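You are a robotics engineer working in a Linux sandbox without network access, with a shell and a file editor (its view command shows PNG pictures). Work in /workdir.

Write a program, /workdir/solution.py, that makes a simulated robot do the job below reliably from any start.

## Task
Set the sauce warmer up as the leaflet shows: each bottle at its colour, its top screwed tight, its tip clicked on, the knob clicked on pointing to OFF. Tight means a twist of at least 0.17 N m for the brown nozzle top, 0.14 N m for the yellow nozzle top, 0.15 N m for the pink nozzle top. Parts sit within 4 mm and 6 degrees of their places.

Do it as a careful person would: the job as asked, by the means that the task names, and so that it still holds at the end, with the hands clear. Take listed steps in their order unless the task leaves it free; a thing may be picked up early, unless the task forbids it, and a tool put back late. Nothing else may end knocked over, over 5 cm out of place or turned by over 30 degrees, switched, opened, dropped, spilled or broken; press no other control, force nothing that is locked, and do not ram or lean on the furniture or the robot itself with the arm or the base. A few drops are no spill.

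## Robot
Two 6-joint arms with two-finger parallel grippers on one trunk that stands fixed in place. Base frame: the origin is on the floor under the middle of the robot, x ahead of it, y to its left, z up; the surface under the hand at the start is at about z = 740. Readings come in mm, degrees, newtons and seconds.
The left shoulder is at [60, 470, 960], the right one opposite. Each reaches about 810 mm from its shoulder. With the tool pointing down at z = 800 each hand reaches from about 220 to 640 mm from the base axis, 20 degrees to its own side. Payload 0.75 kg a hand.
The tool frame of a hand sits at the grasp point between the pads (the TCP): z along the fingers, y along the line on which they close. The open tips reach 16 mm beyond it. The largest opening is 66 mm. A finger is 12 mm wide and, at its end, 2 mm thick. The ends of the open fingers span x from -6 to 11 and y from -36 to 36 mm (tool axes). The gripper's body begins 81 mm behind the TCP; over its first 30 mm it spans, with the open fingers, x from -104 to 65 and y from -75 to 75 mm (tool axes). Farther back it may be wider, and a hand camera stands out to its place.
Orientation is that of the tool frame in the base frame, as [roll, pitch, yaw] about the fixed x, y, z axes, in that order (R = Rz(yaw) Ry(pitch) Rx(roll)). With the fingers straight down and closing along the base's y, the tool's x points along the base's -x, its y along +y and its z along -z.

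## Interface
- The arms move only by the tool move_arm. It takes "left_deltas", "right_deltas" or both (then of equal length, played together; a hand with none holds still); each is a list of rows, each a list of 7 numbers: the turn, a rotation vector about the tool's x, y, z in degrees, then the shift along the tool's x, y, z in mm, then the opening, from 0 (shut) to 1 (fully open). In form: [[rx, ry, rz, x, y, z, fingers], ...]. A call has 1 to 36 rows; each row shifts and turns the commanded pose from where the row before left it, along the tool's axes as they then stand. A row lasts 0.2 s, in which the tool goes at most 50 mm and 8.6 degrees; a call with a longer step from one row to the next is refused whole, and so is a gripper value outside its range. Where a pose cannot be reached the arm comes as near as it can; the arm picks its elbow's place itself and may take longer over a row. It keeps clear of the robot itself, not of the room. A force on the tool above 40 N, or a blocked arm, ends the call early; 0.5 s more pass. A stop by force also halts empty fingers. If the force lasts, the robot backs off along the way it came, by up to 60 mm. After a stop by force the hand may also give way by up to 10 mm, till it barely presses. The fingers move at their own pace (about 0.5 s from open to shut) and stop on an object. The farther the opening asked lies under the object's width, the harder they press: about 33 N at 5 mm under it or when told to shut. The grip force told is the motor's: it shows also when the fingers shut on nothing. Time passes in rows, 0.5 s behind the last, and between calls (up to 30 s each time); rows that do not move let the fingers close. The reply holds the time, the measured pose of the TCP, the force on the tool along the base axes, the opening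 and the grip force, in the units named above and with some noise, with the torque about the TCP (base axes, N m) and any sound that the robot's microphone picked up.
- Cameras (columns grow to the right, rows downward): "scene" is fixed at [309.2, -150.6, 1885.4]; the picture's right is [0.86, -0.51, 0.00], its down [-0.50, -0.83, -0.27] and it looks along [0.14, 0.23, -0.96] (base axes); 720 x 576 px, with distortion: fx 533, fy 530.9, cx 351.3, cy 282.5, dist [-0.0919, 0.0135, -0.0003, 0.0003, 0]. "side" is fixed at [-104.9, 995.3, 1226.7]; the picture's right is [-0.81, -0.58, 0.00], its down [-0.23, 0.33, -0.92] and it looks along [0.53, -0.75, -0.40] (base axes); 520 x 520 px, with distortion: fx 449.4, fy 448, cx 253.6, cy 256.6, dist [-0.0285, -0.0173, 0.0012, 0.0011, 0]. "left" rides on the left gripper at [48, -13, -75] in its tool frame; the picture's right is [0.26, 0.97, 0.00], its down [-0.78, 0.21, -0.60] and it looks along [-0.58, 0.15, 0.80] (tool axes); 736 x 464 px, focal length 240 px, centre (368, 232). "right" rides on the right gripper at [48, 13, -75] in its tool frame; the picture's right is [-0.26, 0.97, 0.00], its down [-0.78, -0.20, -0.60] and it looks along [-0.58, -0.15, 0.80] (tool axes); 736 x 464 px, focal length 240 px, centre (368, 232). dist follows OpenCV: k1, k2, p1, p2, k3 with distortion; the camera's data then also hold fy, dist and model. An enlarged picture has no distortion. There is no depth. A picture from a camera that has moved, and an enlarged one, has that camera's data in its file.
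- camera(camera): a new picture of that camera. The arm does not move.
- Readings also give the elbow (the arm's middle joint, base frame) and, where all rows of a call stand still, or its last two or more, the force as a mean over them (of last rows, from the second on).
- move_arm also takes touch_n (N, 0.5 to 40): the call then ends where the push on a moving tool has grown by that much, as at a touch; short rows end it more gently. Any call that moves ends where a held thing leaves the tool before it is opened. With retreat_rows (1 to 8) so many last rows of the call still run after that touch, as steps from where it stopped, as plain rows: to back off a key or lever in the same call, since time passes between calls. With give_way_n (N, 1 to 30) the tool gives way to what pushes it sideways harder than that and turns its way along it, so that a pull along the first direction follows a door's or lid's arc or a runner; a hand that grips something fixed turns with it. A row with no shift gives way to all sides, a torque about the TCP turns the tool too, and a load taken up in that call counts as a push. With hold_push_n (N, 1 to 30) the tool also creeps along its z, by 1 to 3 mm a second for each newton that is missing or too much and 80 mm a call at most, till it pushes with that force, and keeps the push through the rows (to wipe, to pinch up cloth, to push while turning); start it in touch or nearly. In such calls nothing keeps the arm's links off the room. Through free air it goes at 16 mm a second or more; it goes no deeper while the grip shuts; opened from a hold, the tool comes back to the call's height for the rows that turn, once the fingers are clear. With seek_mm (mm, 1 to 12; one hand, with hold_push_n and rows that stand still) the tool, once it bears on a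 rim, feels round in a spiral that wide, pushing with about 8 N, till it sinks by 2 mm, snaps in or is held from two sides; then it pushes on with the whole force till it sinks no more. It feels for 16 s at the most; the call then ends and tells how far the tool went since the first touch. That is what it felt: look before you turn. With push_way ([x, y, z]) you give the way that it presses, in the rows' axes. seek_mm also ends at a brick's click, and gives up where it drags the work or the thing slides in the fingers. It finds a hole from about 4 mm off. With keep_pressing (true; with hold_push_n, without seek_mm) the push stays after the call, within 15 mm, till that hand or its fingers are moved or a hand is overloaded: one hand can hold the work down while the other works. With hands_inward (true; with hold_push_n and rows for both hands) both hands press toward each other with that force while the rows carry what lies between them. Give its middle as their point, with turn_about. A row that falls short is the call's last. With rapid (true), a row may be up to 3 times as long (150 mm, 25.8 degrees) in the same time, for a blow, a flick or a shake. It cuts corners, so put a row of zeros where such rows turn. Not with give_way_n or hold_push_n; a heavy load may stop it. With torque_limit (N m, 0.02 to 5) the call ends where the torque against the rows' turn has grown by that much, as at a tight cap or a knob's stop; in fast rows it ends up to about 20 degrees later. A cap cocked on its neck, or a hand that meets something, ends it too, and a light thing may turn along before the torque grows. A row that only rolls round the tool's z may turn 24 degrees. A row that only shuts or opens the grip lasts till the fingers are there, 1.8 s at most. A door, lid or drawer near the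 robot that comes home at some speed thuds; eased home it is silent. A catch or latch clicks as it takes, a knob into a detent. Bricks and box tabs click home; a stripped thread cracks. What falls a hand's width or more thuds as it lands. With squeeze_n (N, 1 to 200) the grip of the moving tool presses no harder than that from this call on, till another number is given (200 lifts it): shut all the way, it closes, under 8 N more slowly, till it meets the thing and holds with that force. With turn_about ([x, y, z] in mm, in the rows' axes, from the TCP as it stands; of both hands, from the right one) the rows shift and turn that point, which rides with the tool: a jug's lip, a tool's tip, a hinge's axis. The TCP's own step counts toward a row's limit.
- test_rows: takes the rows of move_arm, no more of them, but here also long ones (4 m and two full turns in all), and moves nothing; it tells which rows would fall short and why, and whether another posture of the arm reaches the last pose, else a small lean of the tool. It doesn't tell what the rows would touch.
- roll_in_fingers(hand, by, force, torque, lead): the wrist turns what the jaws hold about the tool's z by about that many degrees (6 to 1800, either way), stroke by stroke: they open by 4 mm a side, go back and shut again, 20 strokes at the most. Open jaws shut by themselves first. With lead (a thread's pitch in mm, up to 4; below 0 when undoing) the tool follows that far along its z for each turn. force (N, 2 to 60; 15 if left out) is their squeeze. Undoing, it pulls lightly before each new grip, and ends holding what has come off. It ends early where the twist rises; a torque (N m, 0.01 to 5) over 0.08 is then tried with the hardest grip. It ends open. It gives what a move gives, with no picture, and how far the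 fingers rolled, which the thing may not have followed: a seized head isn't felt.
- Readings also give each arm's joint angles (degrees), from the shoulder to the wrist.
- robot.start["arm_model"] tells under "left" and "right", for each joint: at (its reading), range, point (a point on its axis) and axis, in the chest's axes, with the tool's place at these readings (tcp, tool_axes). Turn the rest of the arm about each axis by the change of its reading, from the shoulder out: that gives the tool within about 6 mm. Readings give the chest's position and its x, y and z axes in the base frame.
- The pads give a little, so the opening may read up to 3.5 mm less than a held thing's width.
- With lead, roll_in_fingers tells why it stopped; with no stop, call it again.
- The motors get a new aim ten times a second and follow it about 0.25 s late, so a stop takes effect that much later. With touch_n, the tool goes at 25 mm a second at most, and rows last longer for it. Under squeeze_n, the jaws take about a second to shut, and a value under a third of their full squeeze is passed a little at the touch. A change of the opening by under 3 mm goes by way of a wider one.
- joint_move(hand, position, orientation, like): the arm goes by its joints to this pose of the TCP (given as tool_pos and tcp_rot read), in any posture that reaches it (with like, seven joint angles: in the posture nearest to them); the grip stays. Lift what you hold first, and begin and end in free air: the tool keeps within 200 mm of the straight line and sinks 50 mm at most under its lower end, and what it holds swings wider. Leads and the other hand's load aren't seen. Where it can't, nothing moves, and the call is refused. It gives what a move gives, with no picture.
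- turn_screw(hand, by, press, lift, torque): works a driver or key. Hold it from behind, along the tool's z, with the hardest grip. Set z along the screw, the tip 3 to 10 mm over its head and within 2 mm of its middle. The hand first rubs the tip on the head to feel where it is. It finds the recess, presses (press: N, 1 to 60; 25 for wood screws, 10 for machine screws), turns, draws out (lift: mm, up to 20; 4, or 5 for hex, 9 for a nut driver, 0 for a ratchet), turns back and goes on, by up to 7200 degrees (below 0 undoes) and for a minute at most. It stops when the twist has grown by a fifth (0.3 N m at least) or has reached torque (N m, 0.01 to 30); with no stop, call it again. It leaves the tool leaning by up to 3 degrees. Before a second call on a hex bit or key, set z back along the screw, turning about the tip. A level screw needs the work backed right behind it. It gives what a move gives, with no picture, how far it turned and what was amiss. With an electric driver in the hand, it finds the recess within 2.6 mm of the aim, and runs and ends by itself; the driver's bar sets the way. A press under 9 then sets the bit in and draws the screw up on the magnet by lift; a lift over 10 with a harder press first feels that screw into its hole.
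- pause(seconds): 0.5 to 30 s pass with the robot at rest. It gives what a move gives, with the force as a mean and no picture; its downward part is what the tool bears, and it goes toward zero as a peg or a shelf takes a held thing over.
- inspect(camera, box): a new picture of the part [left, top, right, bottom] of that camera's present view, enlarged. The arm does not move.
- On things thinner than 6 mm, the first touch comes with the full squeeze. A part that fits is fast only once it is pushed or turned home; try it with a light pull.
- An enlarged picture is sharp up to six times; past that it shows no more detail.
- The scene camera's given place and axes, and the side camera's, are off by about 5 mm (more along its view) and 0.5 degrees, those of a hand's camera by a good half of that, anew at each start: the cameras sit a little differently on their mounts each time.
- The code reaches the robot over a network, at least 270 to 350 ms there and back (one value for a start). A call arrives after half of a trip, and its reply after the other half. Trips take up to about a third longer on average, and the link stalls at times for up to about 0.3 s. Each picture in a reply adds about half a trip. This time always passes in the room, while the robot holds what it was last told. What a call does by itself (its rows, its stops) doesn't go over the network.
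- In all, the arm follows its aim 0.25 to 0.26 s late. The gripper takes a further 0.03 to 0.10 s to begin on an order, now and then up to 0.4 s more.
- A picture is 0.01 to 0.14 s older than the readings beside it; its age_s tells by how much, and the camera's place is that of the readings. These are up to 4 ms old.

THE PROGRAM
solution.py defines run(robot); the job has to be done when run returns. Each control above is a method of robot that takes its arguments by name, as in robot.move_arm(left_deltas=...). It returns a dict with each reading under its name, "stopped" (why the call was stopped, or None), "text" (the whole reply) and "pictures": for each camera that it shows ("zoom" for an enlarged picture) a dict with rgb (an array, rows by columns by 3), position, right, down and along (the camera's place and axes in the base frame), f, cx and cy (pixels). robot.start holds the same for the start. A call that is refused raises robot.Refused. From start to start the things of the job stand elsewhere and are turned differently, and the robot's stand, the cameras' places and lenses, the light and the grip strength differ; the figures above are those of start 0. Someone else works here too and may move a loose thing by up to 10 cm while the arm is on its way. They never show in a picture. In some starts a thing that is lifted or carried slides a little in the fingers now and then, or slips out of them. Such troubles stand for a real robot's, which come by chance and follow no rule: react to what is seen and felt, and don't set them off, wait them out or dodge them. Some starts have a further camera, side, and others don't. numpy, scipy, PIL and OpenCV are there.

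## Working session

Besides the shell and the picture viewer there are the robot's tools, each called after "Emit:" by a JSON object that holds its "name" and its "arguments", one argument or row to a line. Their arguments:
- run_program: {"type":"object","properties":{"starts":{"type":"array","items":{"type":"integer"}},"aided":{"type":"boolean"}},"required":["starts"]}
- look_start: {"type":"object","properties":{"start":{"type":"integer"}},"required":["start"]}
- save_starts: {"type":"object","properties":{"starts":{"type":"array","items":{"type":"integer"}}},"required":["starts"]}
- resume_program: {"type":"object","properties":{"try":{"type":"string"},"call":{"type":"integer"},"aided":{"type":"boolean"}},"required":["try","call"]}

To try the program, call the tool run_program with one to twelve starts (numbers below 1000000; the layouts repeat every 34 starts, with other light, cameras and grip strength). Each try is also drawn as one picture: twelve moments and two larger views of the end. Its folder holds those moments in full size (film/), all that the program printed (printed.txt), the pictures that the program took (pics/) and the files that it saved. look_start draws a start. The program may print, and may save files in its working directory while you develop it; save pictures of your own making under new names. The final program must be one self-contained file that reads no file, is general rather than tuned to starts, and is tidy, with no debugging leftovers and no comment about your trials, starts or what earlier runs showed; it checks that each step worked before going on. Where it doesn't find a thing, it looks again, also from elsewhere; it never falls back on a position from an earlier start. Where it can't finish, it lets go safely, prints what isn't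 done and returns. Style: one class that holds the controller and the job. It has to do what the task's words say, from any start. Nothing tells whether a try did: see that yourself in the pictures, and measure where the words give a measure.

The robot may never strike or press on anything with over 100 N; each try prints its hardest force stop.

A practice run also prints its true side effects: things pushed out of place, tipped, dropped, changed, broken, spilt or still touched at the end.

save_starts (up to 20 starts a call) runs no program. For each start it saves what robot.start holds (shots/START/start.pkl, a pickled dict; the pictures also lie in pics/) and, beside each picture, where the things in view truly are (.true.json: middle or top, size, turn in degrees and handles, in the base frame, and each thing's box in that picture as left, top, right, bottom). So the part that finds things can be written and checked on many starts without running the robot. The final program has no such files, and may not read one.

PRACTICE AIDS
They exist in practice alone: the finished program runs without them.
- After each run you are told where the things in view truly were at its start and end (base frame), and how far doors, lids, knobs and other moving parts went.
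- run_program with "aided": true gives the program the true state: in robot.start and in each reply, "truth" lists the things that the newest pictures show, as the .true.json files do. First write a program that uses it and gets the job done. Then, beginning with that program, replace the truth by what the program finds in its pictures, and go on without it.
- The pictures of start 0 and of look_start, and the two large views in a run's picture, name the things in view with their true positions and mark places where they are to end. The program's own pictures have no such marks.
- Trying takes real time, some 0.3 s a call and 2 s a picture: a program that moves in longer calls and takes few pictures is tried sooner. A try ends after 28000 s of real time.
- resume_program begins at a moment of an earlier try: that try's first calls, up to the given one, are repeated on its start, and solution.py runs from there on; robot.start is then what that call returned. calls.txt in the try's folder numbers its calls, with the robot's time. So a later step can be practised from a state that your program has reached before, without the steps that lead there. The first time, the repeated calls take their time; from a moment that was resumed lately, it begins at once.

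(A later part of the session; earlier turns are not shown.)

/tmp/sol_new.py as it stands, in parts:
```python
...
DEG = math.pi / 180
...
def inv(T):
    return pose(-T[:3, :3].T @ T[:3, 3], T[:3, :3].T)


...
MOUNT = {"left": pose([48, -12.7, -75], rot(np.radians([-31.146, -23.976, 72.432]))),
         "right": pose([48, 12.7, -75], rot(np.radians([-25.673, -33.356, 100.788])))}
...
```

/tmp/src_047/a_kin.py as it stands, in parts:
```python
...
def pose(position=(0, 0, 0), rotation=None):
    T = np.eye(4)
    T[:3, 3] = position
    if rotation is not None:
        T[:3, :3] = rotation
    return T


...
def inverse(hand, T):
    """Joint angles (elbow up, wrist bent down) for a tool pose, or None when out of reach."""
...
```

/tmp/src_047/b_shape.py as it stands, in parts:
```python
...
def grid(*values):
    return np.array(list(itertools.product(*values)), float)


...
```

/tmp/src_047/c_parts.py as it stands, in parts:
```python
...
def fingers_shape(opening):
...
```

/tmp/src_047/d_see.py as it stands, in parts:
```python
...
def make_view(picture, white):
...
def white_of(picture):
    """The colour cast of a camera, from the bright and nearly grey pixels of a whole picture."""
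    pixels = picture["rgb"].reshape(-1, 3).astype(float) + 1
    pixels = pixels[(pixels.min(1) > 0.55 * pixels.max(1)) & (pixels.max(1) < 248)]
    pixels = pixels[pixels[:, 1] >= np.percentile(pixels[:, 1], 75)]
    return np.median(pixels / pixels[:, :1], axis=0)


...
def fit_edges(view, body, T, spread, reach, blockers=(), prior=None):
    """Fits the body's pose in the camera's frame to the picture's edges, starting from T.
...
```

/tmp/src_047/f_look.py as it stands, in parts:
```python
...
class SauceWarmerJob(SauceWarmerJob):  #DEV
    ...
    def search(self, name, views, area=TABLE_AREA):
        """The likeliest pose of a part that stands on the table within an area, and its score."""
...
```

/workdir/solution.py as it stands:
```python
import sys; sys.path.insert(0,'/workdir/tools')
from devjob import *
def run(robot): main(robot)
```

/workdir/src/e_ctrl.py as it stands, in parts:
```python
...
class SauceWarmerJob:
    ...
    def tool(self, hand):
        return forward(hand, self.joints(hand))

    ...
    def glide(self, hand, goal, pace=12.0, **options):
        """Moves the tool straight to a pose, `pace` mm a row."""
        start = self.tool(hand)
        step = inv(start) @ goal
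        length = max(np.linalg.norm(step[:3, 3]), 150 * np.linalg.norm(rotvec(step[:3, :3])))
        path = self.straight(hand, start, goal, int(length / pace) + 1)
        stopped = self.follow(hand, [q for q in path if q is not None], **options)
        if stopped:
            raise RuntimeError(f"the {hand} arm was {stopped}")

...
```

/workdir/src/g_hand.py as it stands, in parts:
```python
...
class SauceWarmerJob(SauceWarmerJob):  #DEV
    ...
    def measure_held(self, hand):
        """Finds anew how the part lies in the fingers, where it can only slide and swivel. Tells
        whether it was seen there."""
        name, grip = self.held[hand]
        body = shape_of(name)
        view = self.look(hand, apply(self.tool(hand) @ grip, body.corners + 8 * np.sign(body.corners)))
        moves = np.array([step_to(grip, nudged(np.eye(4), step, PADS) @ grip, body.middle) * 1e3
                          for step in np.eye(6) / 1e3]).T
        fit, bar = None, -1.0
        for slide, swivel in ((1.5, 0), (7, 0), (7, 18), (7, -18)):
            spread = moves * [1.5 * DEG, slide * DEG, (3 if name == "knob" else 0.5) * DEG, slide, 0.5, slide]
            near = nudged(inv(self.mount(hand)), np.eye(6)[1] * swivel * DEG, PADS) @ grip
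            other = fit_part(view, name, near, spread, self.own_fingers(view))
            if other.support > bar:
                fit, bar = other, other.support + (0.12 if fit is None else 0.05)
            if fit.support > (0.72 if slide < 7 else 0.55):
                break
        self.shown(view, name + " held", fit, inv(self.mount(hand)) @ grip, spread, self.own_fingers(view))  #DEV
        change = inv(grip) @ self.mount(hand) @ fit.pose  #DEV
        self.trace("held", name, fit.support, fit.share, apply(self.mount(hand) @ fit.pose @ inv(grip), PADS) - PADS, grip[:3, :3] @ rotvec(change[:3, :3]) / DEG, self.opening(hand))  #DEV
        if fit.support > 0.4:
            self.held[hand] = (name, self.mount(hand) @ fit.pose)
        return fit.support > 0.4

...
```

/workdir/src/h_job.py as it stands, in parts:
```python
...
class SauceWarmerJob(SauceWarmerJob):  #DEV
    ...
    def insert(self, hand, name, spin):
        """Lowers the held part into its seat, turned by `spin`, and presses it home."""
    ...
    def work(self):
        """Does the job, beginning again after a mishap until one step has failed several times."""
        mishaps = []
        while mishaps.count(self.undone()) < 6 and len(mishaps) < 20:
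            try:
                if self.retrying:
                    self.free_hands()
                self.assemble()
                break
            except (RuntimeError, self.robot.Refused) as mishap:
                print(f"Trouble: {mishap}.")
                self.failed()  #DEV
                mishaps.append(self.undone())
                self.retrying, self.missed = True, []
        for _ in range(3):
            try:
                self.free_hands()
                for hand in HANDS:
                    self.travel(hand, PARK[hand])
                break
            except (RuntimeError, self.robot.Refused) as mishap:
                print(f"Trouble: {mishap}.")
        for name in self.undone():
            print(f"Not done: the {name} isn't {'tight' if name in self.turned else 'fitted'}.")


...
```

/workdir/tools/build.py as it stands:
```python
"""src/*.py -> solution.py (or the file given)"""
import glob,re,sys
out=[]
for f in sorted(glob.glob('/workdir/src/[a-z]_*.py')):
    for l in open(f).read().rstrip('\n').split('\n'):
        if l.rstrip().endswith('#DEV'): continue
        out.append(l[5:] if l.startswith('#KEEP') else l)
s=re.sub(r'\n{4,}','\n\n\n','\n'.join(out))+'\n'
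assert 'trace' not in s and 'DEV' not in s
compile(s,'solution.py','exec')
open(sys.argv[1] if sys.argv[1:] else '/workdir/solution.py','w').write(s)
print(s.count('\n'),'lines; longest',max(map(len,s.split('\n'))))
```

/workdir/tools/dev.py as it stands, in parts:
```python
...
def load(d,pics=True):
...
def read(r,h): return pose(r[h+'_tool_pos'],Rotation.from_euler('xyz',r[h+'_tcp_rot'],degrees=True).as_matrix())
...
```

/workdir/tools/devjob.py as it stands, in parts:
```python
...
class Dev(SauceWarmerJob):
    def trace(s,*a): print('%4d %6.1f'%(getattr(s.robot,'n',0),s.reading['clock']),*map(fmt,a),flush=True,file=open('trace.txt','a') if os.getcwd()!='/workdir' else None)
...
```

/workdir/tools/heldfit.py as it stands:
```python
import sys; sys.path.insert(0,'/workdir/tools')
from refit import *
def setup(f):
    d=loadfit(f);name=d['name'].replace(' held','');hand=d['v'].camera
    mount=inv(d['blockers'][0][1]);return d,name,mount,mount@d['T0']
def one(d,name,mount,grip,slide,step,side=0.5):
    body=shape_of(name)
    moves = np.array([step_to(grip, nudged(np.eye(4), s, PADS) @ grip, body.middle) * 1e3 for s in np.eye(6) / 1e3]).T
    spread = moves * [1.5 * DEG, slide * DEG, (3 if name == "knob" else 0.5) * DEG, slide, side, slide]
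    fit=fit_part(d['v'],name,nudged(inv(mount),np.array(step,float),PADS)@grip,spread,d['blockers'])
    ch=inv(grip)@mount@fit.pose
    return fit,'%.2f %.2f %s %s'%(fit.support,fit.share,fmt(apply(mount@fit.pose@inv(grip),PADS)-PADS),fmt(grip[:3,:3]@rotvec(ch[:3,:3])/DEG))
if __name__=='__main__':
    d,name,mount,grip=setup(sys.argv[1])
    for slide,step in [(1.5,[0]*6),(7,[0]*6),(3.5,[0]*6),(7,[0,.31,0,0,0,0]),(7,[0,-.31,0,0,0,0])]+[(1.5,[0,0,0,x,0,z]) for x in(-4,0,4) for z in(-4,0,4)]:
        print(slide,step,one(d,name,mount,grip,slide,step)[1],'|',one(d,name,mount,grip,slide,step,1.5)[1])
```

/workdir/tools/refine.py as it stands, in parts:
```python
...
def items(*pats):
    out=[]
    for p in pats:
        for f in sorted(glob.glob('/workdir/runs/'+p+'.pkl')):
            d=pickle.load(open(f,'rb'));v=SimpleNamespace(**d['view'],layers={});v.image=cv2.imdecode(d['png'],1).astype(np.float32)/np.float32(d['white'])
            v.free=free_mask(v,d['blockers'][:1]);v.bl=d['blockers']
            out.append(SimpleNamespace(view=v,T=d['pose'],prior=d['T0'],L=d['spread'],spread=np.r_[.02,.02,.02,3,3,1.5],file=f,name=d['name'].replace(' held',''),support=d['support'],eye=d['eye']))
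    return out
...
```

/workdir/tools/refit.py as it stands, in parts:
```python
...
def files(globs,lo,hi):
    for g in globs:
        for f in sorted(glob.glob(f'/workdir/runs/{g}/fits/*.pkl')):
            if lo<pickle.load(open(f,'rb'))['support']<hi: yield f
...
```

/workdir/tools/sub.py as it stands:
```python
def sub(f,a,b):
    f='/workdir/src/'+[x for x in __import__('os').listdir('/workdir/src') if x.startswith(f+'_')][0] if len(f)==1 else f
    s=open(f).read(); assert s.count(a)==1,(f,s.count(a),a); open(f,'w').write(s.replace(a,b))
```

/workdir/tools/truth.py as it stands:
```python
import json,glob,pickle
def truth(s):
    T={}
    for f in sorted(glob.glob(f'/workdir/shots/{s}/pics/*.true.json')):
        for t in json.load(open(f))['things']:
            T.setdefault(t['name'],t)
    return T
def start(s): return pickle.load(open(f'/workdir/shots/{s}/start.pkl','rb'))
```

```bash
cd /workdir && python3 - <<'EOF'
import glob,re,numpy as np
for f in sorted(glob.glob('runs/0[345]*/trace.txt')):
    L=open(f).read().split('\n');hand=None;D={'left':[],'right':[]};sh=False
    for l in L:
        w=l.split()
        if len(w)>3 and w[2] in('plan','aside'): hand='left' if ' left ' in l else 'right'
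        if len(w)>2 and w[2]=='shut': sh=True
        if len(w)>2 and w[2]=='held' and sh and hand:
            sh=False
            if 'top' in l or 'tip' in l: D[hand].append([float(x) for x in re.search(r'\[(.*?)\]',l)[1].split()])
    if len(D['left'])>3: print(f[5:-10],*[h[0]+str(np.round(np.median(v,axis=0),1)) for h,v in D.items() if v],end=' | ')
EOF
grep -n "inverse(" src/[e-h]*.py
```

```text
031_start108 l[0.2 0.  0.4] r[ 0.1 -0.1 -0.6] | 035_start151 l[-0.5  0.   0.1] r[-1.9  0.2 -0.8] | 035_start155 l[-0.3 -0.  -0.3] r[-1.6  0.1 -0.8] | 035_start176 l[-1.  0.  0.] r[-0.9 -0.1 -0.4] | 035_start178 l[-1.  -0.2 -0.1] r[-0.8 -0.1 -1.2] | 035_start180 l[-0.9 -0.1 -0. ] r[-1.4  0.1 -0.4] | 036_start183 l[-0.5  0.2 -0.4] r[-1.4  0.  -0.6] | 036_start191 l[-0.2  0.2 -0.5] r[-1.1  0.  -0.6] | 036_start193 l[-0.4  0.2 -0.1] r[-1.4 -0.1 -0.9] | 036_start194 l[-0.5 -0.1 -0.1] r[-1.2 -0.3 -0.9] | 036_start197 l[-0.4  0.1 -0.2] r[-1.1 -0.2 -1.4] | 040_start204 l[-0.7  0.  -0.4] r[ 0.4  0.  -0.7] | 040_start220 l[-0.8  0.1 -0.2] r[ 0.4 -0.1 -1.1] | 040_start221 l[-0.2  0.   0. ] r[-0.9 -0.1 -0.4] | 040_start224 l[-1.   0.2 -0. ] r[ 0.  -0.4 -0.8] | 040_start226 l[-0.8  0.1 -0.1] r[ 0.3 -0.1 -0.7] | 040_start229 l[-0.3  0.8 -0.2] r[-0.3 -0.  -0.4] | 041_start230 l[-0.4 -0.  -0.5] r[-1.3 -0.3 -0.8] | 041_start233 l[-0.1  0.3  0.3] r[-0.3 -0.2 -0.7] | 041_start236 l[ 0.2 -0.1 -0. ] r[-0.4 -0.  -1. ] | 041_start237 l[-0.8  0.1  0.3] r[-0.  -0.1 -0.4] | 041_start258 l[-0.9  0.1 -0.1] r[ 0.2 -0.4 -1.2] | 047_start245 l[-0.4  0.1 -0.1] r[-1.4 -0.5 -1.2] | 047_start249 l[0.3 0.1 0. ] r[-1.5 -0.1 -0.6] | 047_start251 l[ 0.1  0.1 -0.1] r[-2.   0.  -0.5] | 047_start256 l[-0.2  0.1  0.2] r[ 0.6 -0.1 -0.5] | 047_start262 l[-1.2  0.1 -0.1] r[-0.4  0.2  3.1] | 047_start266 l[ 0.1  0.  -0.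 ] r[-0.5  0.1 -1.2] | 053_start301 l[-1.   0.9 -0.1] r[-1.5 -0.1 -0.5] | 053_start304 l[-0.7  0.1 -0.2] r[-1.9 -0.1 -0.5] | 053_start307 l[-0.4  0.   0. ] r[-2.5  0.  -1.1] | 053_start313 l[-0.   0.  -0.3] r[ 0.4 -1.7 -1.1] | 053_start318 l[-0.3 -0.   0.3] r[ 0.2 -0.3 -0.5] | 053_start324 l[-1.1 -0.1 -0.1] r[-1.1 -0.  -0.6] | src/e_ctrl.py:161:        return [inverse(hand, pose(start[:3, 3] + s * (goal[:3, 3] - start[:3, 3]),
src/e_ctrl.py:197:        q = inverse(hand, T)
src/e_ctrl.py:247:                                                   (goal, inverse(hand, goal)))]
src/e_ctrl.py:255:            across = inverse(hand, last) - up[-1]
src/f_look.py:21:            view.read = inverse(camera, view.told @ inv(MOUNT[camera]))
src/g_hand.py:341:            q = inverse(plan.hand, self.where[name] @ plan.take)
src/g_hand.py:373:            if not path or self.follow(hand, path, push=push, since=inverse(hand, aim)):
src/h_job.py:279:        path = np.array([inverse(hand, sunk(k) @ P) for k, P in enumerate(poses)])
src/h_job.py:294:        self.follow(hand, [inverse(hand, lifted @ P) for P in poses[reached::-1]])
```

```bash
cd /workdir && cat src/f_look.py
```

```text
from e_ctrl import *  #DEV
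class SauceWarmerJob(SauceWarmerJob):  #DEV

    # ------------------------------------------------------------------ looking
    def look(self, camera, around=None):
        """A new view; `around` (points in the base frame) asks for an enlarged one of them."""
        if around is None:
            picture = self.robot.camera(camera=camera)["pictures"][camera]
        else:
            whole = make_view(self.robot.start["pictures"][camera], 1)
            whole.camera, whole.read = camera, self.joints(camera) - self.offsets[camera]
            size = np.array(whole.image.shape[1::-1])
            pixels = np.clip(project(whole, apply(inv(self.eye(whole)), around)), 0, size)
            half = size / 2 * np.clip(np.max((np.ptp(pixels, axis=0) + 24) / size), 1 / 5, 0.95)
            middle = np.clip((pixels.min(0) + pixels.max(0)) / 2, half, size - half)
            box = [int(v) for v in np.r_[middle - half, middle + half]]
            picture = self.robot.inspect(camera=camera, box=box)["pictures"]["zoom"]
        view = make_view(picture, self.white[camera])
        view.camera, view.read = camera, None
        if camera in HANDS:
            view.read = inverse(camera, view.told @ inv(MOUNT[camera]))
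            view.fingers = fingers_shape(self.opening(camera))
            view.free = free_mask(view, self.own_fingers(view))
        else:
            view.free = free_mask(view, [(shape_of(name), inv(self.eye(view)) @ self.tool(hand) @ grip, 0)
                                         for hand, (name, grip) in self.held.items()])
            balls = np.vstack([self.arm_balls(hand, self.joints(hand), FULL_OPENING) for hand in HANDS])
            for middle, radius in zip(apply(inv(view.told), balls[:, :3]), balls[:, 3] + 12):
                if middle[2] > radius:
                    cv2.circle(view.free, project(view, middle).astype(int).tolist(),
                               int(radius * view.f / middle[2]), 0, -1)
        return view

    def mount(self, camera):
        return nudged(MOUNT[camera], self.mounts[camera], np.zeros(3))

    def eye(self, view):
        """Where the camera truly was."""
        if view.camera in HANDS:
            return forward(view.camera, view.read + self.offsets[view.camera]) @ self.mount(view.camera)
        return nudged(view.told, self.mounts[view.camera], np.zeros(3))

    def own_fingers(self, view):
        return [(view.fingers, inv(self.mount(view.camera)), 1.5)] if view.camera in HANDS else []

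    def blockers(self, view, name):
        """All that may hide a part in this view, in the camera's frame."""
        back = inv(self.eye(view))
        found = self.own_fingers(view)
        found += [(shape_of(other), back @ T, -0.5 if other in self.fitted + ["housing"] else 1.5)
                  for other, T in self.where.items() if other != name]
        if self.held.get(view.camera, (name,))[0] != name:
            other, grip = self.held[view.camera]
            found.append((shape_of(other), inv(self.mount(view.camera)) @ grip, 1.5))
        return found

    def rate_poses(self, name, views, poses, step, exact):
        """How well the part, at each of the poses, fits all the views together. Exact rating is for
        poses that lie close together."""
        body = shape_of(name)
        total, weights = np.zeros(len(poses)), np.zeros(len(poses))
        middles = placed_at(poses, body.middle[None])[:, 0]
        for view in views:
            back, blockers = inv(self.eye(view)), self.blockers(view, name)
            ahead = apply(back, middles)
            inside = np.abs(project(view, ahead) / view.image.shape[1::-1] - 0.5).max(1) < 0.6
            if not exact and body.bound < 40:
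                inside[inside] = in_sight(ahead[inside], blockers)
            inside = np.flatnonzero(inside | (exact and inside.any()))
            for first in range(0, len(inside), 8000):
                some = inside[first:first + 8000]
                seen = np.float32(back) @ poses[some]
                if body.profile.size and not exact:
                    to_eye = -np.einsum("nij,ni->nj", seen[:, :3, :3], seen[:, :3, 3])
                    seen = seen @ spins(np.arctan2(to_eye[:, 1], to_eye[:, 0]))
                score, shown = rate(view, name, seen, step, blockers if exact else None)
                total[some] += score * shown ** 2
                weights[some] += shown ** 2
        return total / (weights + 0.15 + 0.04 * len(views))

    def search(self, name, views, area=TABLE_AREA):
        """The likeliest pose of a part that stands on the table within an area, and its score."""
        body = shape_of(name)
        step = float(np.clip(body.radius / 3.5, 4, 12 if body.radius > 150 else 10))
        turn = 1.3 * step / body.radius
        yaws = [0.0] if body.profile.size else np.arange(0, body.period, turn)
        if name == "leaflet":
            yaws = np.arange(-120 * DEG, -60 * DEG, turn)
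        places = np.stack(np.meshgrid(*(np.arange(*span, step) for span in area), yaws), -1).reshape(-1, 3)
        for other, T in self.where.items():
            if other != name and other not in self.fitted:
                feet = apply(inv(T), level(places, TABLE))
                span = np.abs(shape_of(other).corners).max(0) * (0.8 if shape_of(other).profile.size else 1)
                places = places[np.any(np.abs(feet) > span, axis=1)]
        misses = np.zeros(len(places))
        for other, place in self.missed:
            misses += (other == name) & (np.linalg.norm(places[:, :2] - place[:2], axis=1) < 2.5 * step)
        places = places[misses < 2]
        scores = self.rate_poses(name, views, upright(places), step, False)
        near = np.linspace(-1, 1, 7)
        yaws = np.arange(-15, 16) * 12 * DEG if name == "knob" else near * turn if body.period else [0.0]
        best = (0.0, None)
        for _ in range(6):
            place = places[scores.argmax()]
            same = np.linalg.norm(places[:, :2] - place[:2], axis=1) < 3 * step
            scores[same & (np.abs(wrap(places[:, 2] - place[2], body.period or 1)) < 3 * turn)] = -1
            close = upright(place + grid(near * step, near * step, yaws))
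            rated = self.rate_poses(name, views, close, step / 2.5, True)
            if rated.max() > best[0]:
                best = (float(rated.max()), close[rated.argmax()].astype(float))
        for view in views:
            view.layers.clear()
        self.trace("search", name, round(best[0], 2), best[1])  #DEV
        return best

    def search_fallen(self, name, views, area, last):
        """The likeliest pose, and its score, of a part that may lie any way up on the table or on
        other things, most likely near its last pose."""
        body, rng, count = shape_of(name), np.random.default_rng(len(self.missed)), 40000
        step = float(np.clip(body.radius / 3.5, 4, 10))
        spread = step * np.diag([1 / body.bound] * 2 + [bool(body.period) / body.radius] + [1] * 3)
        heights = relief({other: T for other, T in self.where.items() if other != name})
        strewn = rng.normal(size=(count, 3)) * (35, 35, math.pi if body.profile.size else 0.25)
        places = np.vstack([strewn + np.r_[apply(last, body.middle)[:2], yaw_of(last)],
                            rng.uniform(*np.transpose([*area, (0, 2 * math.pi)]), (count, 3))])
        alike = [other for other in PARTS if kind_of(other) == kind_of(name) and other not in self.fitted]
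        seats = [self.seat(other) for other in alike if holder_of(other) in self.fitted + ["housing"]]
        starts = []
        for tilt in LYING[kind_of(name)]:
            poses = tumbled(name, places, tilt * DEG, rng)
            for size in (1.2, 0.7, 0):
                poses[:, 2, 3] += buried(heights, body, poses)
                scores = self.rate_poses(name, views, poses, step, False)
                if size:
                    poses = np.vstack(poses[np.argsort(-scores)[:300], None]
                                      @ scattered(body, np.eye(4), size * spread, 101))
            ends = placed_at(poses, body.middle + np.array([0 * UP, body.bound / 2 * UP]))
            for _ in range(8):
                starts.append(poses[scores.argmax()])
                scores[np.abs(ends - ends[scores.argmax()]).max((1, 2)) < 1.5 * step] = -1
        best = (0.0, None)
        for T in seats + starts:
            for size in (0.8, 0.5, 0.3, 0.15):
                close = scattered(body, T, size * spread, 401)
                rated = self.rate_poses(name, views, close, max(size, 0.4) * step, True)
                T = close[rated.argmax()]
            depth = buried(cv2.erode(heights, np.ones((11, 11))), body, T[None])[0]
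            depth = min(buried(cv2.dilate(heights, np.ones((11, 11))), body, T[None])[0], max(depth, 0))
            seated = any(np.abs(T - seat)[:3, 3].max() < 6 for seat in seats)
            score = rated.max() - (0 if seated else 0.01 * max(abs(depth) - 4, 0))
            self.candidate(score, rated.max(), depth, T)  #DEV
            best = max(best, (score, T), key=lambda pair: pair[0])
        self.trace("search fallen", name, round(best[0], 2), best[1])  #DEV
        return best

    # ------------------------------------------------------------------ survey and calibration
    def calibrate(self, sightings, fingers):
        """Finds the joints' offsets, the cameras' mounts and the parts' places that agree best with
        the sightings (view, part, its fit) and with where each hand's camera sees its fingers."""
        names = sorted({name for _, name, _ in sightings})
        places = {name: self.where[name] for name in names}
        noise = np.diag(np.r_[[0.15 * DEG] * 3, [0.5] * 3] ** 2)

        def root(information):
            values, vectors = np.linalg.eigh(np.linalg.solve(np.eye(6) + information @ noise, information))
            return (vectors * np.sqrt(np.maximum(values, 0))).T

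        roots = [root(fit.information) for _, _, fit in sightings]
        finger_roots = {hand: 3 * root(fit.information) for hand, fit in fingers.items()}
        offset = np.radians([1.2, 0.6, 0.8, 3, 1.5, 3])
        mount = np.r_[[0.2 * DEG] * 3, [2.5] * 3]
        scale = np.r_[offset, offset, mount, mount, [0.4 * DEG] * 3, 4, 4, 8,
                      np.tile([0.3, 30, 30], len(names))]

        def misfit(fit, expected, about):
            D = inv(fit.pose) @ expected
            return np.r_[(D[[2, 0, 1], [1, 2, 0]] - D[[1, 2, 0], [2, 0, 1]]) / 2, apply(D, about) - about]

        def residuals(x):
            values = x * scale
            self.offsets = dict(zip(HANDS, values[:12].reshape(2, 6)))
            self.mounts = dict(zip(HANDS + ("scene",), values[12:30].reshape(3, 6)))
            for name, (yaw, dx, dy) in zip(names, values[30:].reshape(-1, 3)):
                turn = rot_z(yaw if shape_of(name).period else 0)
                self.where[name] = places[name] @ pose([dx, dy, 0], turn)
            backs = {id(view): view for view, _, _ in sightings}
            backs = {key: inv(self.eye(view)) for key, view in backs.items()}
            misses = [R @ misfit(fit, backs[id(view)] @ self.where[name], shape_of(name).middle)
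                      for R, (view, name, fit) in zip(roots, sightings)]
            misses += [finger_roots[hand] @ misfit(fit, inv(self.mount(hand)), fit.about)
                       for hand, fit in fingers.items()]
            misses = np.array(misses)
            sizes = np.sum(misses ** 2, axis=1, keepdims=True) / 9 + 1e-9
            return np.r_[(misses * np.sqrt(np.log1p(sizes) / sizes)).ravel(), x]

        start = np.concatenate(list(self.offsets.values()) + list(self.mounts.values())
                               + [np.zeros(3 * len(names))]) / scale
        result = least_squares(residuals, start, method="lm", max_nfev=25 * len(start), ftol=1e-4)
        residuals(result.x)
        self.trace("calibrate", len(sightings), round(result.cost, 1), *[np.degrees(v) for v in self.offsets.values()], *[v[3:] for v in self.mounts.values()])  #DEV

    def fit_fingers(self, views):
        """Where the open fingers stand in a hand's camera: they alone stay sharp in the mean picture."""
        view = SimpleNamespace(**{**vars(views[0]), "image": sum(v.image for v in views) / len(views)})
        nominal = inv(MOUNT[view.camera])
        fits = [fit_edges(view, view.fingers, nominal @ pose(shift), np.diag([0.25 * DEG] * 3 + [4] * 3),
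                          6, prior=nominal) for shift in grid((-3, 0, 3), (-3, 0, 3), (0,))]
        fit = max(fits, key=lambda f: f.support)
        fit.about = view.fingers.middle
        back = nominal @ inv(fit.pose)
        self.mounts[view.camera] = np.r_[rotvec(back[:3, :3]), back[:3, 3]]
        self.trace("fingers", view.camera, fit.support, back[:3, 3])  #DEV
        return fit

    def first_sighting(self, view, housing):
        """Finds the housing in the view of a hand whose true turn isn't known yet."""
        tool = forward(view.camera, view.read)
        poses = turns(grid(*[np.arange(-9, 9.1, 1.2) * DEG] * 2, np.arange(-9, 10, 1.5) * DEG))
        poses[len(poses) // 2] = np.eye(4)
        poses = inv(self.mount(view.camera)) @ poses @ (inv(tool) @ housing)
        score, shown = rate(view, "housing", poses, 7, self.own_fingers(view))
        fits = [fit_edges(view, SHAPES["housing"], poses[k], np.diag([0.05] * 3 + [15] * 3), 7,
                          self.own_fingers(view)) for k in np.argsort(-score * shown ** 0.3)[:16:2]]
        return max(fits, key=lambda f: f.support)

    def sightings(self, views, names, reach):
        found = []
        for view, name in itertools.product(views, names):
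            T = inv(self.eye(view)) @ self.where[name]
            if T[2, 3] > 50 and shape_of(name).radius * view.f > 7 * np.linalg.norm(T[:3, 3]):
                fit = fit_edges(view, shape_of(name), T, np.diag([0.3 * DEG] * 3 + [1] * 3) * reach,
                                reach, self.blockers(view, name))
                if fit.support > 0.5 and fit.share > 0.5:
                    found.append((view, name, fit))
        return found

    def vantage(self, hand, point, distance_from, swing=0.0, lowest=0.0, short=0.0):
        """A clear pose from which the hand's camera sees a point, as nearly from above as may be;
        the tool points `short` of it."""
        heading = math.atan2(*(point - SHOULDER[hand])[1::-1])
        point = point - short * rot_z(heading + swing)[:, 0]
        for back, tilt in itertools.product(distance_from + np.arange(0, 400, 50), range(0, 56, 8)):
            R = tool_down(heading + swing, tilt * DEG, heading)
            T = pose(point - back * R[:, 2], R)
            q = self.reach(hand, T, 35)
            if (q is not None and T[2, 3] > lowest
                    and self.clearance(self.arm_balls(hand, q, FULL_OPENING, self.held.get(hand))) > 25):
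                return T
        raise RuntimeError(f"the {hand} hand finds no place to look from")

    def tour(self, hand, shift=(0, 0, 0)):
        """Views of the hand's half of the table."""
        side = 1 if hand == "left" else -1
        views = []
        for x, y, z, heading, tilt in ((330, 20, 1030, -25, 0), (400, 0, 1060, -5, 24),
                                       (490, 130, 1070, -75, 14), (430, 250, 1070, 0, 26),
                                       (480, 340, 1050, 50, 4), (340, 290, 1030, 0, 0)):
            y += 70 + (110 if hand == "left" and y > 200 else 0)
            self.travel(hand, pose(np.array([x, side * y, z]) + shift,
                                   tool_down(side * heading * DEG, tilt * DEG)))
            views.append(self.look(hand))
        return views

    def read_labels(self, views):
        """Gives each colour the hole behind its label."""
        tones = np.zeros((3, 3))
        for view, hole in itertools.product(views, (-1, 0, 1)):
            label = grid(-35 + HOLE_PITCH * hole + np.arange(-30, 31, 4), (-57, -53, -49), (83.7,))
            pixels = project(view, apply(inv(self.eye(view)) @ self.where["housing"], label))[None]
            tones[hole + 1] += [np.mean(colour_map(sample(view.image, pixels), colour)
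                                        * sample(view.free, pixels)) for colour in COLOURS]
        order = max(itertools.permutations(range(3)), key=lambda holes: tones[holes, range(3)].sum())
        self.holes = {colour: hole - 1 for colour, hole in zip(COLOURS, order)}
        self.trace("labels", tones, self.holes)  #DEV

    def find_table(self, views):
        """The least and greatest x and y between which the table is known to be: as far as things
        stand on it, and toward the robot as far as its surface looks the same."""
        feet = np.vstack([apply(T, shape_of(name).corners) for name, T in self.where.items()])[:, :2]
        low, high = feet.min(0), feet.max(0)
        xs = np.arange(low[0], low[0] - 150, -3)
        points = grid(xs, np.linspace(low[1], high[1], 90), (TABLE,)).reshape(len(xs), -1, 3)
        alike, seen = np.zeros((2, len(xs)))
        for view in views:
            pixels = project(view, apply(inv(self.eye(view)), points))
            shade, shown = sample(view.image, pixels).mean(2), sample(view.free, pixels)
            alike += np.sum(shown * shown[0] * (np.abs(shade - shade[0]) < 0.25 * shade[0]), axis=1)
            seen += np.sum(shown * shown[0], axis=1)
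        self.trace("table", low, high, xs[np.cumprod(alike > 0.6 * seen) > 0].min(initial=low[0]))  #DEV
        low[0] = np.min(xs[np.cumprod(alike > 0.6 * seen) > 0] + TABLE_MARGIN, initial=low[0])
        return low, high

    def sight_warmer(self, clues, toured):
        """Has both hands look at where the clues (views) show the housing. Gives their sightings of
        it, in those views and the first of their tours, if they do see it there."""
        self.where = {}
        housing = self.search("housing", clues)[1]
        if housing is None:
            return []
        self.where["housing"], close = housing, []
        for hand in HANDS[::-1]:
            close += [view for view in toured if view.camera == hand][:2]
            for swing, back in ((-30, 230), (25, 260)):
                self.travel(hand, self.vantage(hand, apply(housing, [0, 0, 84]), back, swing * DEG, 1020))
                close.append(self.look(hand))
        both_ways = [(T, [self.first_sighting(view, T) for view in close])
                     for T in (housing, housing @ pose(rotation=rot_z(math.pi)))]
        for _, fits in both_ways: self.trace("first", np.array([f.support for f in fits]), np.array([f.share for f in fits]))  #DEV
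        self.where["housing"], fits = max(both_ways, key=lambda way: sum(f.support for f in way[1]))
        best = np.reshape([fit.support for fit in fits], (2, 4)).max(1).repeat(4)
        return [(view, "housing", fit) for view, fit, most in zip(close, fits, best)
                if best.min() > 0.5 and fit.support > 0.72 * most and fit.share > 0.4]

    def survey(self):
        """Finds all parts, and with them the errors of the arms' readings and the cameras' mounts."""
        fingers, overviews, views = {}, [], []
        for hand in HANDS:
            own = self.tour(hand)
            fingers[hand] = self.fit_fingers(own)
            for view in own:
                view.free = free_mask(view, self.own_fingers(view))
            views += own
        for aside in (PARK["right"], TUCKED):
            self.travel("right", aside)
            overviews.append(self.look("scene"))
        close = self.sight_warmer(overviews, views) or self.sight_warmer(overviews + views, views)
        if not close:
            raise RuntimeError("the warmer is nowhere to be seen")
        overview = max(overviews, key=lambda view: view.free.sum())
        views += [overview] + [view for view, _, _ in close if all(view is not v for v in views)]
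        self.calibrate(close + self.sightings([overview], ["housing"], 8), fingers)
        large = ["leaflet", "plate", "pan"] + [f"{colour} bottle" for colour in COLOURS[::-1]]
        middling = [f"{colour} top" for colour in COLOURS[::-1]] + ["knob"]
        for names, reach in ((large, 7), (middling, 4), ([f"{c} tip" for c in COLOURS[::-1]], 0)):
            for name in names:
                score, T = self.search(name, views)
                if score > 0.25:
                    self.where[name] = T
            if reach:
                self.calibrate(self.sightings(views, list(self.where), reach), fingers)
        self.table = self.find_table(views)
        self.read_labels(views)
        if getattr(self, "log", None) is not None: self.views = views  #DEV
```

```bash
cd /workdir && grep " fingers " runs/053_start313/trace.txt; cat runs/0[345]*/trace.txt | grep " fingers " | awk '{print $5}' | sort -n | head -8 | xargs; python3 - <<'EOF'
import sys; sys.path.insert(0,'tools')
from sub import sub
sub('g','''        for slide, swivel in ((1.5, 0), (7, 0), (7, 18), (7, -18)):
            spread = moves * [1.5 * DEG, slide * DEG, (3 if name == "knob" else 0.5) * DEG, slide, 0.5, slide]''',
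'''        for slide, across, swivel in ((1.5, 0.5, 0), (7, 1.5, 0), (7, 0.5, 18), (7, 0.5, -18)):
            spread = moves * np.r_[np.radians([1.5, slide, 3 if name == "knob" else 0.5]), slide, across, slide]''')
sub('e','''        start = self.tool(hand)
        opening = max(self.jaws[hand], self.opening(hand))
''','''        if inverse(hand, goal) is None:
            raise RuntimeError(f"the {hand} arm doesn't reach so far")
        start = self.tool(hand)
        opening = max(self.jaws[hand], self.opening(hand))
''')
s=open('src/h_job.py').read();s=s.replace("except (RuntimeError, self.robot.Refused) as mishap:","except Exception as mishap:");open('src/h_job.py','w').write(s)
EOF
cat > /tmp/hf.py <<'EOF'
import sys; sys.path.insert(0,'/workdir/tools')
from heldfit import *
import random
F=[f for f in files(['047_*','053_*','041_*'],0.1,0.72) if 'held' in f];random.seed(int(sys.argv[1]));random.shuffle(F)
for f in F[:70]:
    d,name,mount,grip=setup(f)
    a=one(d,name,mount,grip,1.5,[0]*6);b=one(d,name,mount,grip,7,[0]*6);c=one(d,name,mount,grip,7,[0]*6,1.5)
    if max(b[0].support,c[0].support)>a[0].support+0.08: print(f[14:-9].replace('/fits',''),a[1][:4],'|',b[1],'|',c[1])
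EOF
(python3 /tmp/hf.py 1 & python3 /tmp/hf.py 2; wait)
```

```text
  15   27.5 fingers left 0.87 [-2.3 0.1 -1.4]
  28   54.4 fingers right 0.60 [4.4 -1.3 1.9]
< 0.60 0.84 0.85 0.85 0.85 0.86 0.86
053_start307/0074_pan 0.59 | 0.71 0.41 [0.1 0.1 2.6] [1.41 -0.72 -0.07] | 0.71 0.41 [0.0 0.1 2.6] [1.42 -0.72 -0.07]
047_start249/0098_pan 0.65 | 0.70 0.39 [3.5 -0.6 -3.0] [1.38 -0.67 -0.37] | 0.74 0.36 [3.8 -1.4 -2.9] [0.99 -0.70 -0.19]
053_start313/0702_yellow_tip 0.41 | 0.45 0.82 [2.8 -0.4 -6.8] [-0.6 -2.3 0.0] | 0.77 0.75 [-0.1 -2.2 -1.9] [-0.33 0.23 0.00]
053_start313/0147_yellow_bottle 0.64 | 0.59 0.98 [0.75 -1.20 -1.42] [-1.14 -0.36 0.01] | 0.81 0.97 [0.2 -1.9 -1.1] [-0.31 -0.49 0.00]
041_start236/0232_pink_bottle 0.16 | 0.69 0.92 [0.4 -0.1 20.1] [-0.16 0.70 -0.00] | 0.69 0.92 [0.4 -0.1 20.1] [-0.15 0.71 -0.00]
```

```bash
cd /workdir && cat tools/replay.py; cat runs/0[345]*/trace.txt | grep -E " fingers (left|right)" | sed -E 's/.*\[(.*)\]/\1/' | python3 -c "
import sys,numpy as np
a=np.loadtxt(sys.stdin);print(len(a),a.mean(0),a.std(0),a.min(0),a.max(0))"; cat > /tmp/ff.py <<'EOF'
import sys; sys.path.insert(0,'/workdir/tools')
from devjob import *
def views_of(run,hand):
    f=open(run+'/log.pkl','rb');V=[];white=None
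    while len(V)<6:
        n,k,r=pickle.load(f)
        p=(r.get('pictures') or {}).get(hand)
        if p is None: continue
        p['rgb']=cv2.imdecode(p['rgb'],1)
        if n=='start': white=white_of(p);continue
        v=make_view(p,white);v.camera=hand;v.fingers=fingers_shape(66);V.append(v)
    return V
views=views_of(sys.argv[1],sys.argv[2])
view = SimpleNamespace(**{**vars(views[0]), "image": sum(v.image for v in views) / len(views)})
nominal = inv(MOUNT[view.camera]);t=time.time()
G=grid((-6,-3, 0, 3,6), (-6,-3, 0, 3,6), (-4,0,4))
fits = [fit_edges(view, view.fingers, nominal @ pose(shift), np.diag([0.25 * DEG] * 3 + [4] * 3),6, prior=nominal) for shift in G]
print(time.time()-t)
for k in np.argsort([-f.support for f in fits])[:24]: print(G[k],'%.2f'%fits[k].support,(nominal@inv(fits[k].pose))[:3,3])
EOF
python3 /tmp/ff.py runs/053_start313 right
```

```text
import sys; sys.path.insert(0,'/workdir/tools')
from devjob import *
from truth import truth
class Replay(Dev):
    """survey on the pictures of an earlier run"""
    def travel(s,*a,**k): pass
    def vantage(s,*a,**k): pass
def replay(run,quiet=False):
    L=load('/workdir/runs/'+run,False);st=L[0][2]
    def dec(r):
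        for p in r['pictures'].values(): p['rgb']=cv2.imdecode(p['rgb'],1)
        return r
    pics=iter([r for n,k,r in L if n=='camera'])
    j=Replay(SimpleNamespace(start=dec(st),camera=lambda camera:dec(next(pics))))
    j.log=[]
    if quiet: j.trace=lambda *a:j.log.append(a)
    j.survey();return j
if __name__=='__main__':
    for run in sys.argv[1:]:
        j=replay(run,True)
        print(run,*['%s %.2f'%(a[1][:2]+a[1].split()[-1][:3],a[2]) for a in j.log if a[0]=='search'])
        print('   ',*map(fmt,[a for a in j.log if a[0]=='calibrate'][-1][1:5]))
        [print('   ',*map(fmt,a)) for a in j.log if a[0] in ('first','labels')]
        j.compare(truth(int(run.split('start')[1])%34).values())
118 [ 0.22415254 -0.0409322  -0.23271186] [1.98778871 1.8725782  3.30671214] [-4.3 -4.5 -6.6] [4.4 3.5 7.8]
0.8428008556365967
[-6. -6.  0.] 0.89 [ 6.1 -0.7 -3.4]
[-6. -6.  4.] 0.89 [ 6.1 -0.7 -3.4]
[ 0. -6. -4.] 0.89 [ 6.1 -0.7 -3.4]
[ 0. -6.  4.] 0.89 [ 6.1 -0.7 -3.4]
[ 0. -6.  0.] 0.89 [ 6.1 -0.7 -3.4]
[-3. -6.  4.] 0.89 [ 6.1 -0.7 -3.4]
[-3. -6.  0.] 0.89 [ 6.1 -0.7 -3.4]
[-3. -6. -4.] 0.89 [ 6.1 -0.7 -3.4]
[ 6. -3.  0.] 0.61 [ 4.4 -1.4  1.8]
[3. 0. 4.] 0.61 [ 4.4 -1.4  1.8]
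[ 6. -6.  4.] 0.60 [ 4.4 -1.4  1.8]
[6. 0. 0.] 0.60 [ 4.4 -1.2  1.8]
[ 0.  3. -4.] 0.60 [ 4.4 -1.3  1.8]
[-3. -3.  4.] 0.60 [ 4.4 -1.3  1.8]
[ 6.  0. -4.] 0.60 [ 4.4 -1.4  1.8]
[-6. -3. -4.] 0.60 [ 4.4 -1.3  1.8]
[ 6. -3.  4.] 0.60 [ 4.4 -1.3  1.8]
[ 0.  0. -4.] 0.60 [ 4.4 -1.3  1.8]
[ 6. -6.  0.] 0.60 [ 4.4 -1.3  1.8]
[ 3.  3. -4.] 0.60 [ 4.4 -1.3  1.8]
[-3. -3.  0.] 0.60 [ 4.4 -1.3  1.9]
[-6. -3.  4.] 0.60 [ 4.4 -1.3  1.9]
[ 6. -3. -4.] 0.60 [ 4.4 -1.3  1.8]
[ 0. -3.  0.] 0.60 [ 4.4 -1.3  1.9]
```

```bash
cd /workdir && python3 - <<'EOF'
import sys; sys.path.insert(0,'tools')
from sub import sub
sub('f','''        nominal = inv(MOUNT[view.camera])
        fits = [fit_edges(view, view.fingers, nominal @ pose(shift), np.diag([0.25 * DEG] * 3 + [4] * 3),
                          6, prior=nominal) for shift in grid((-3, 0, 3), (-3, 0, 3), (0,))]''','''        nominal, shifts = inv(MOUNT[view.camera]), grid(*[range(-9, 10, 3)] * 2, (-6, 0, 6))
        fits = [fit_edges(view, view.fingers, nominal @ pose(shift), np.diag([0.25 * DEG] * 3 + [4] * 3),
                          6, prior=nominal) for shift in shifts]''')
EOF
python3 tools/replay.py 053_start313 2>&1 | cut -c1-260; python3 tools/build.py /tmp/sol_new.py
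```

```text
053_start313 hohou 0.66 lelea 0.50 plpla 0.50 papan 0.47 pibot 0.51 yebot 0.41 brbot 0.47 pitop 0.62 yetop 0.56 brtop 0.53 knkno 0.51 pitip 0.61 yetip 0.55 brtip 0.53
    82 122.80 [0.7 0.1 -0.2 -1.6 -0.5 -0.2] [-1.3 -0.4 -0.2 3.7 -0.0 0.7]
    first [0.82 0.80 0.78 0.80 0.63 0.87 0.80 0.86] [0.49 0.89 1.00 0.78 0.80 1.00 0.73 0.98]
    first [0.49 0.48 0.46 0.47 0.43 0.35 0.46 0.42] [0.59 0.89 1.00 0.70 0.80 1.00 0.73 1.00]
    labels [4.8 0.0 0.0 0.2 9.5 0.0 0.2 0.1 7.3] {'brown': -1, 'yellow': 0, 'pink': 1}
ERR hohou(3,-0,0d) papan(5,-1,0d) plpla(4,-1,0d) brbot(5,0) yebot(4,1) pibot(5,0) brtop(4,0) brtip(4,1) yetop(4,0) yetip(4,0) pitop(4,0) pitip(3,0) knkno(5,-1,10d) lelea(6,1,1d)
2241 lines; longest 117
```

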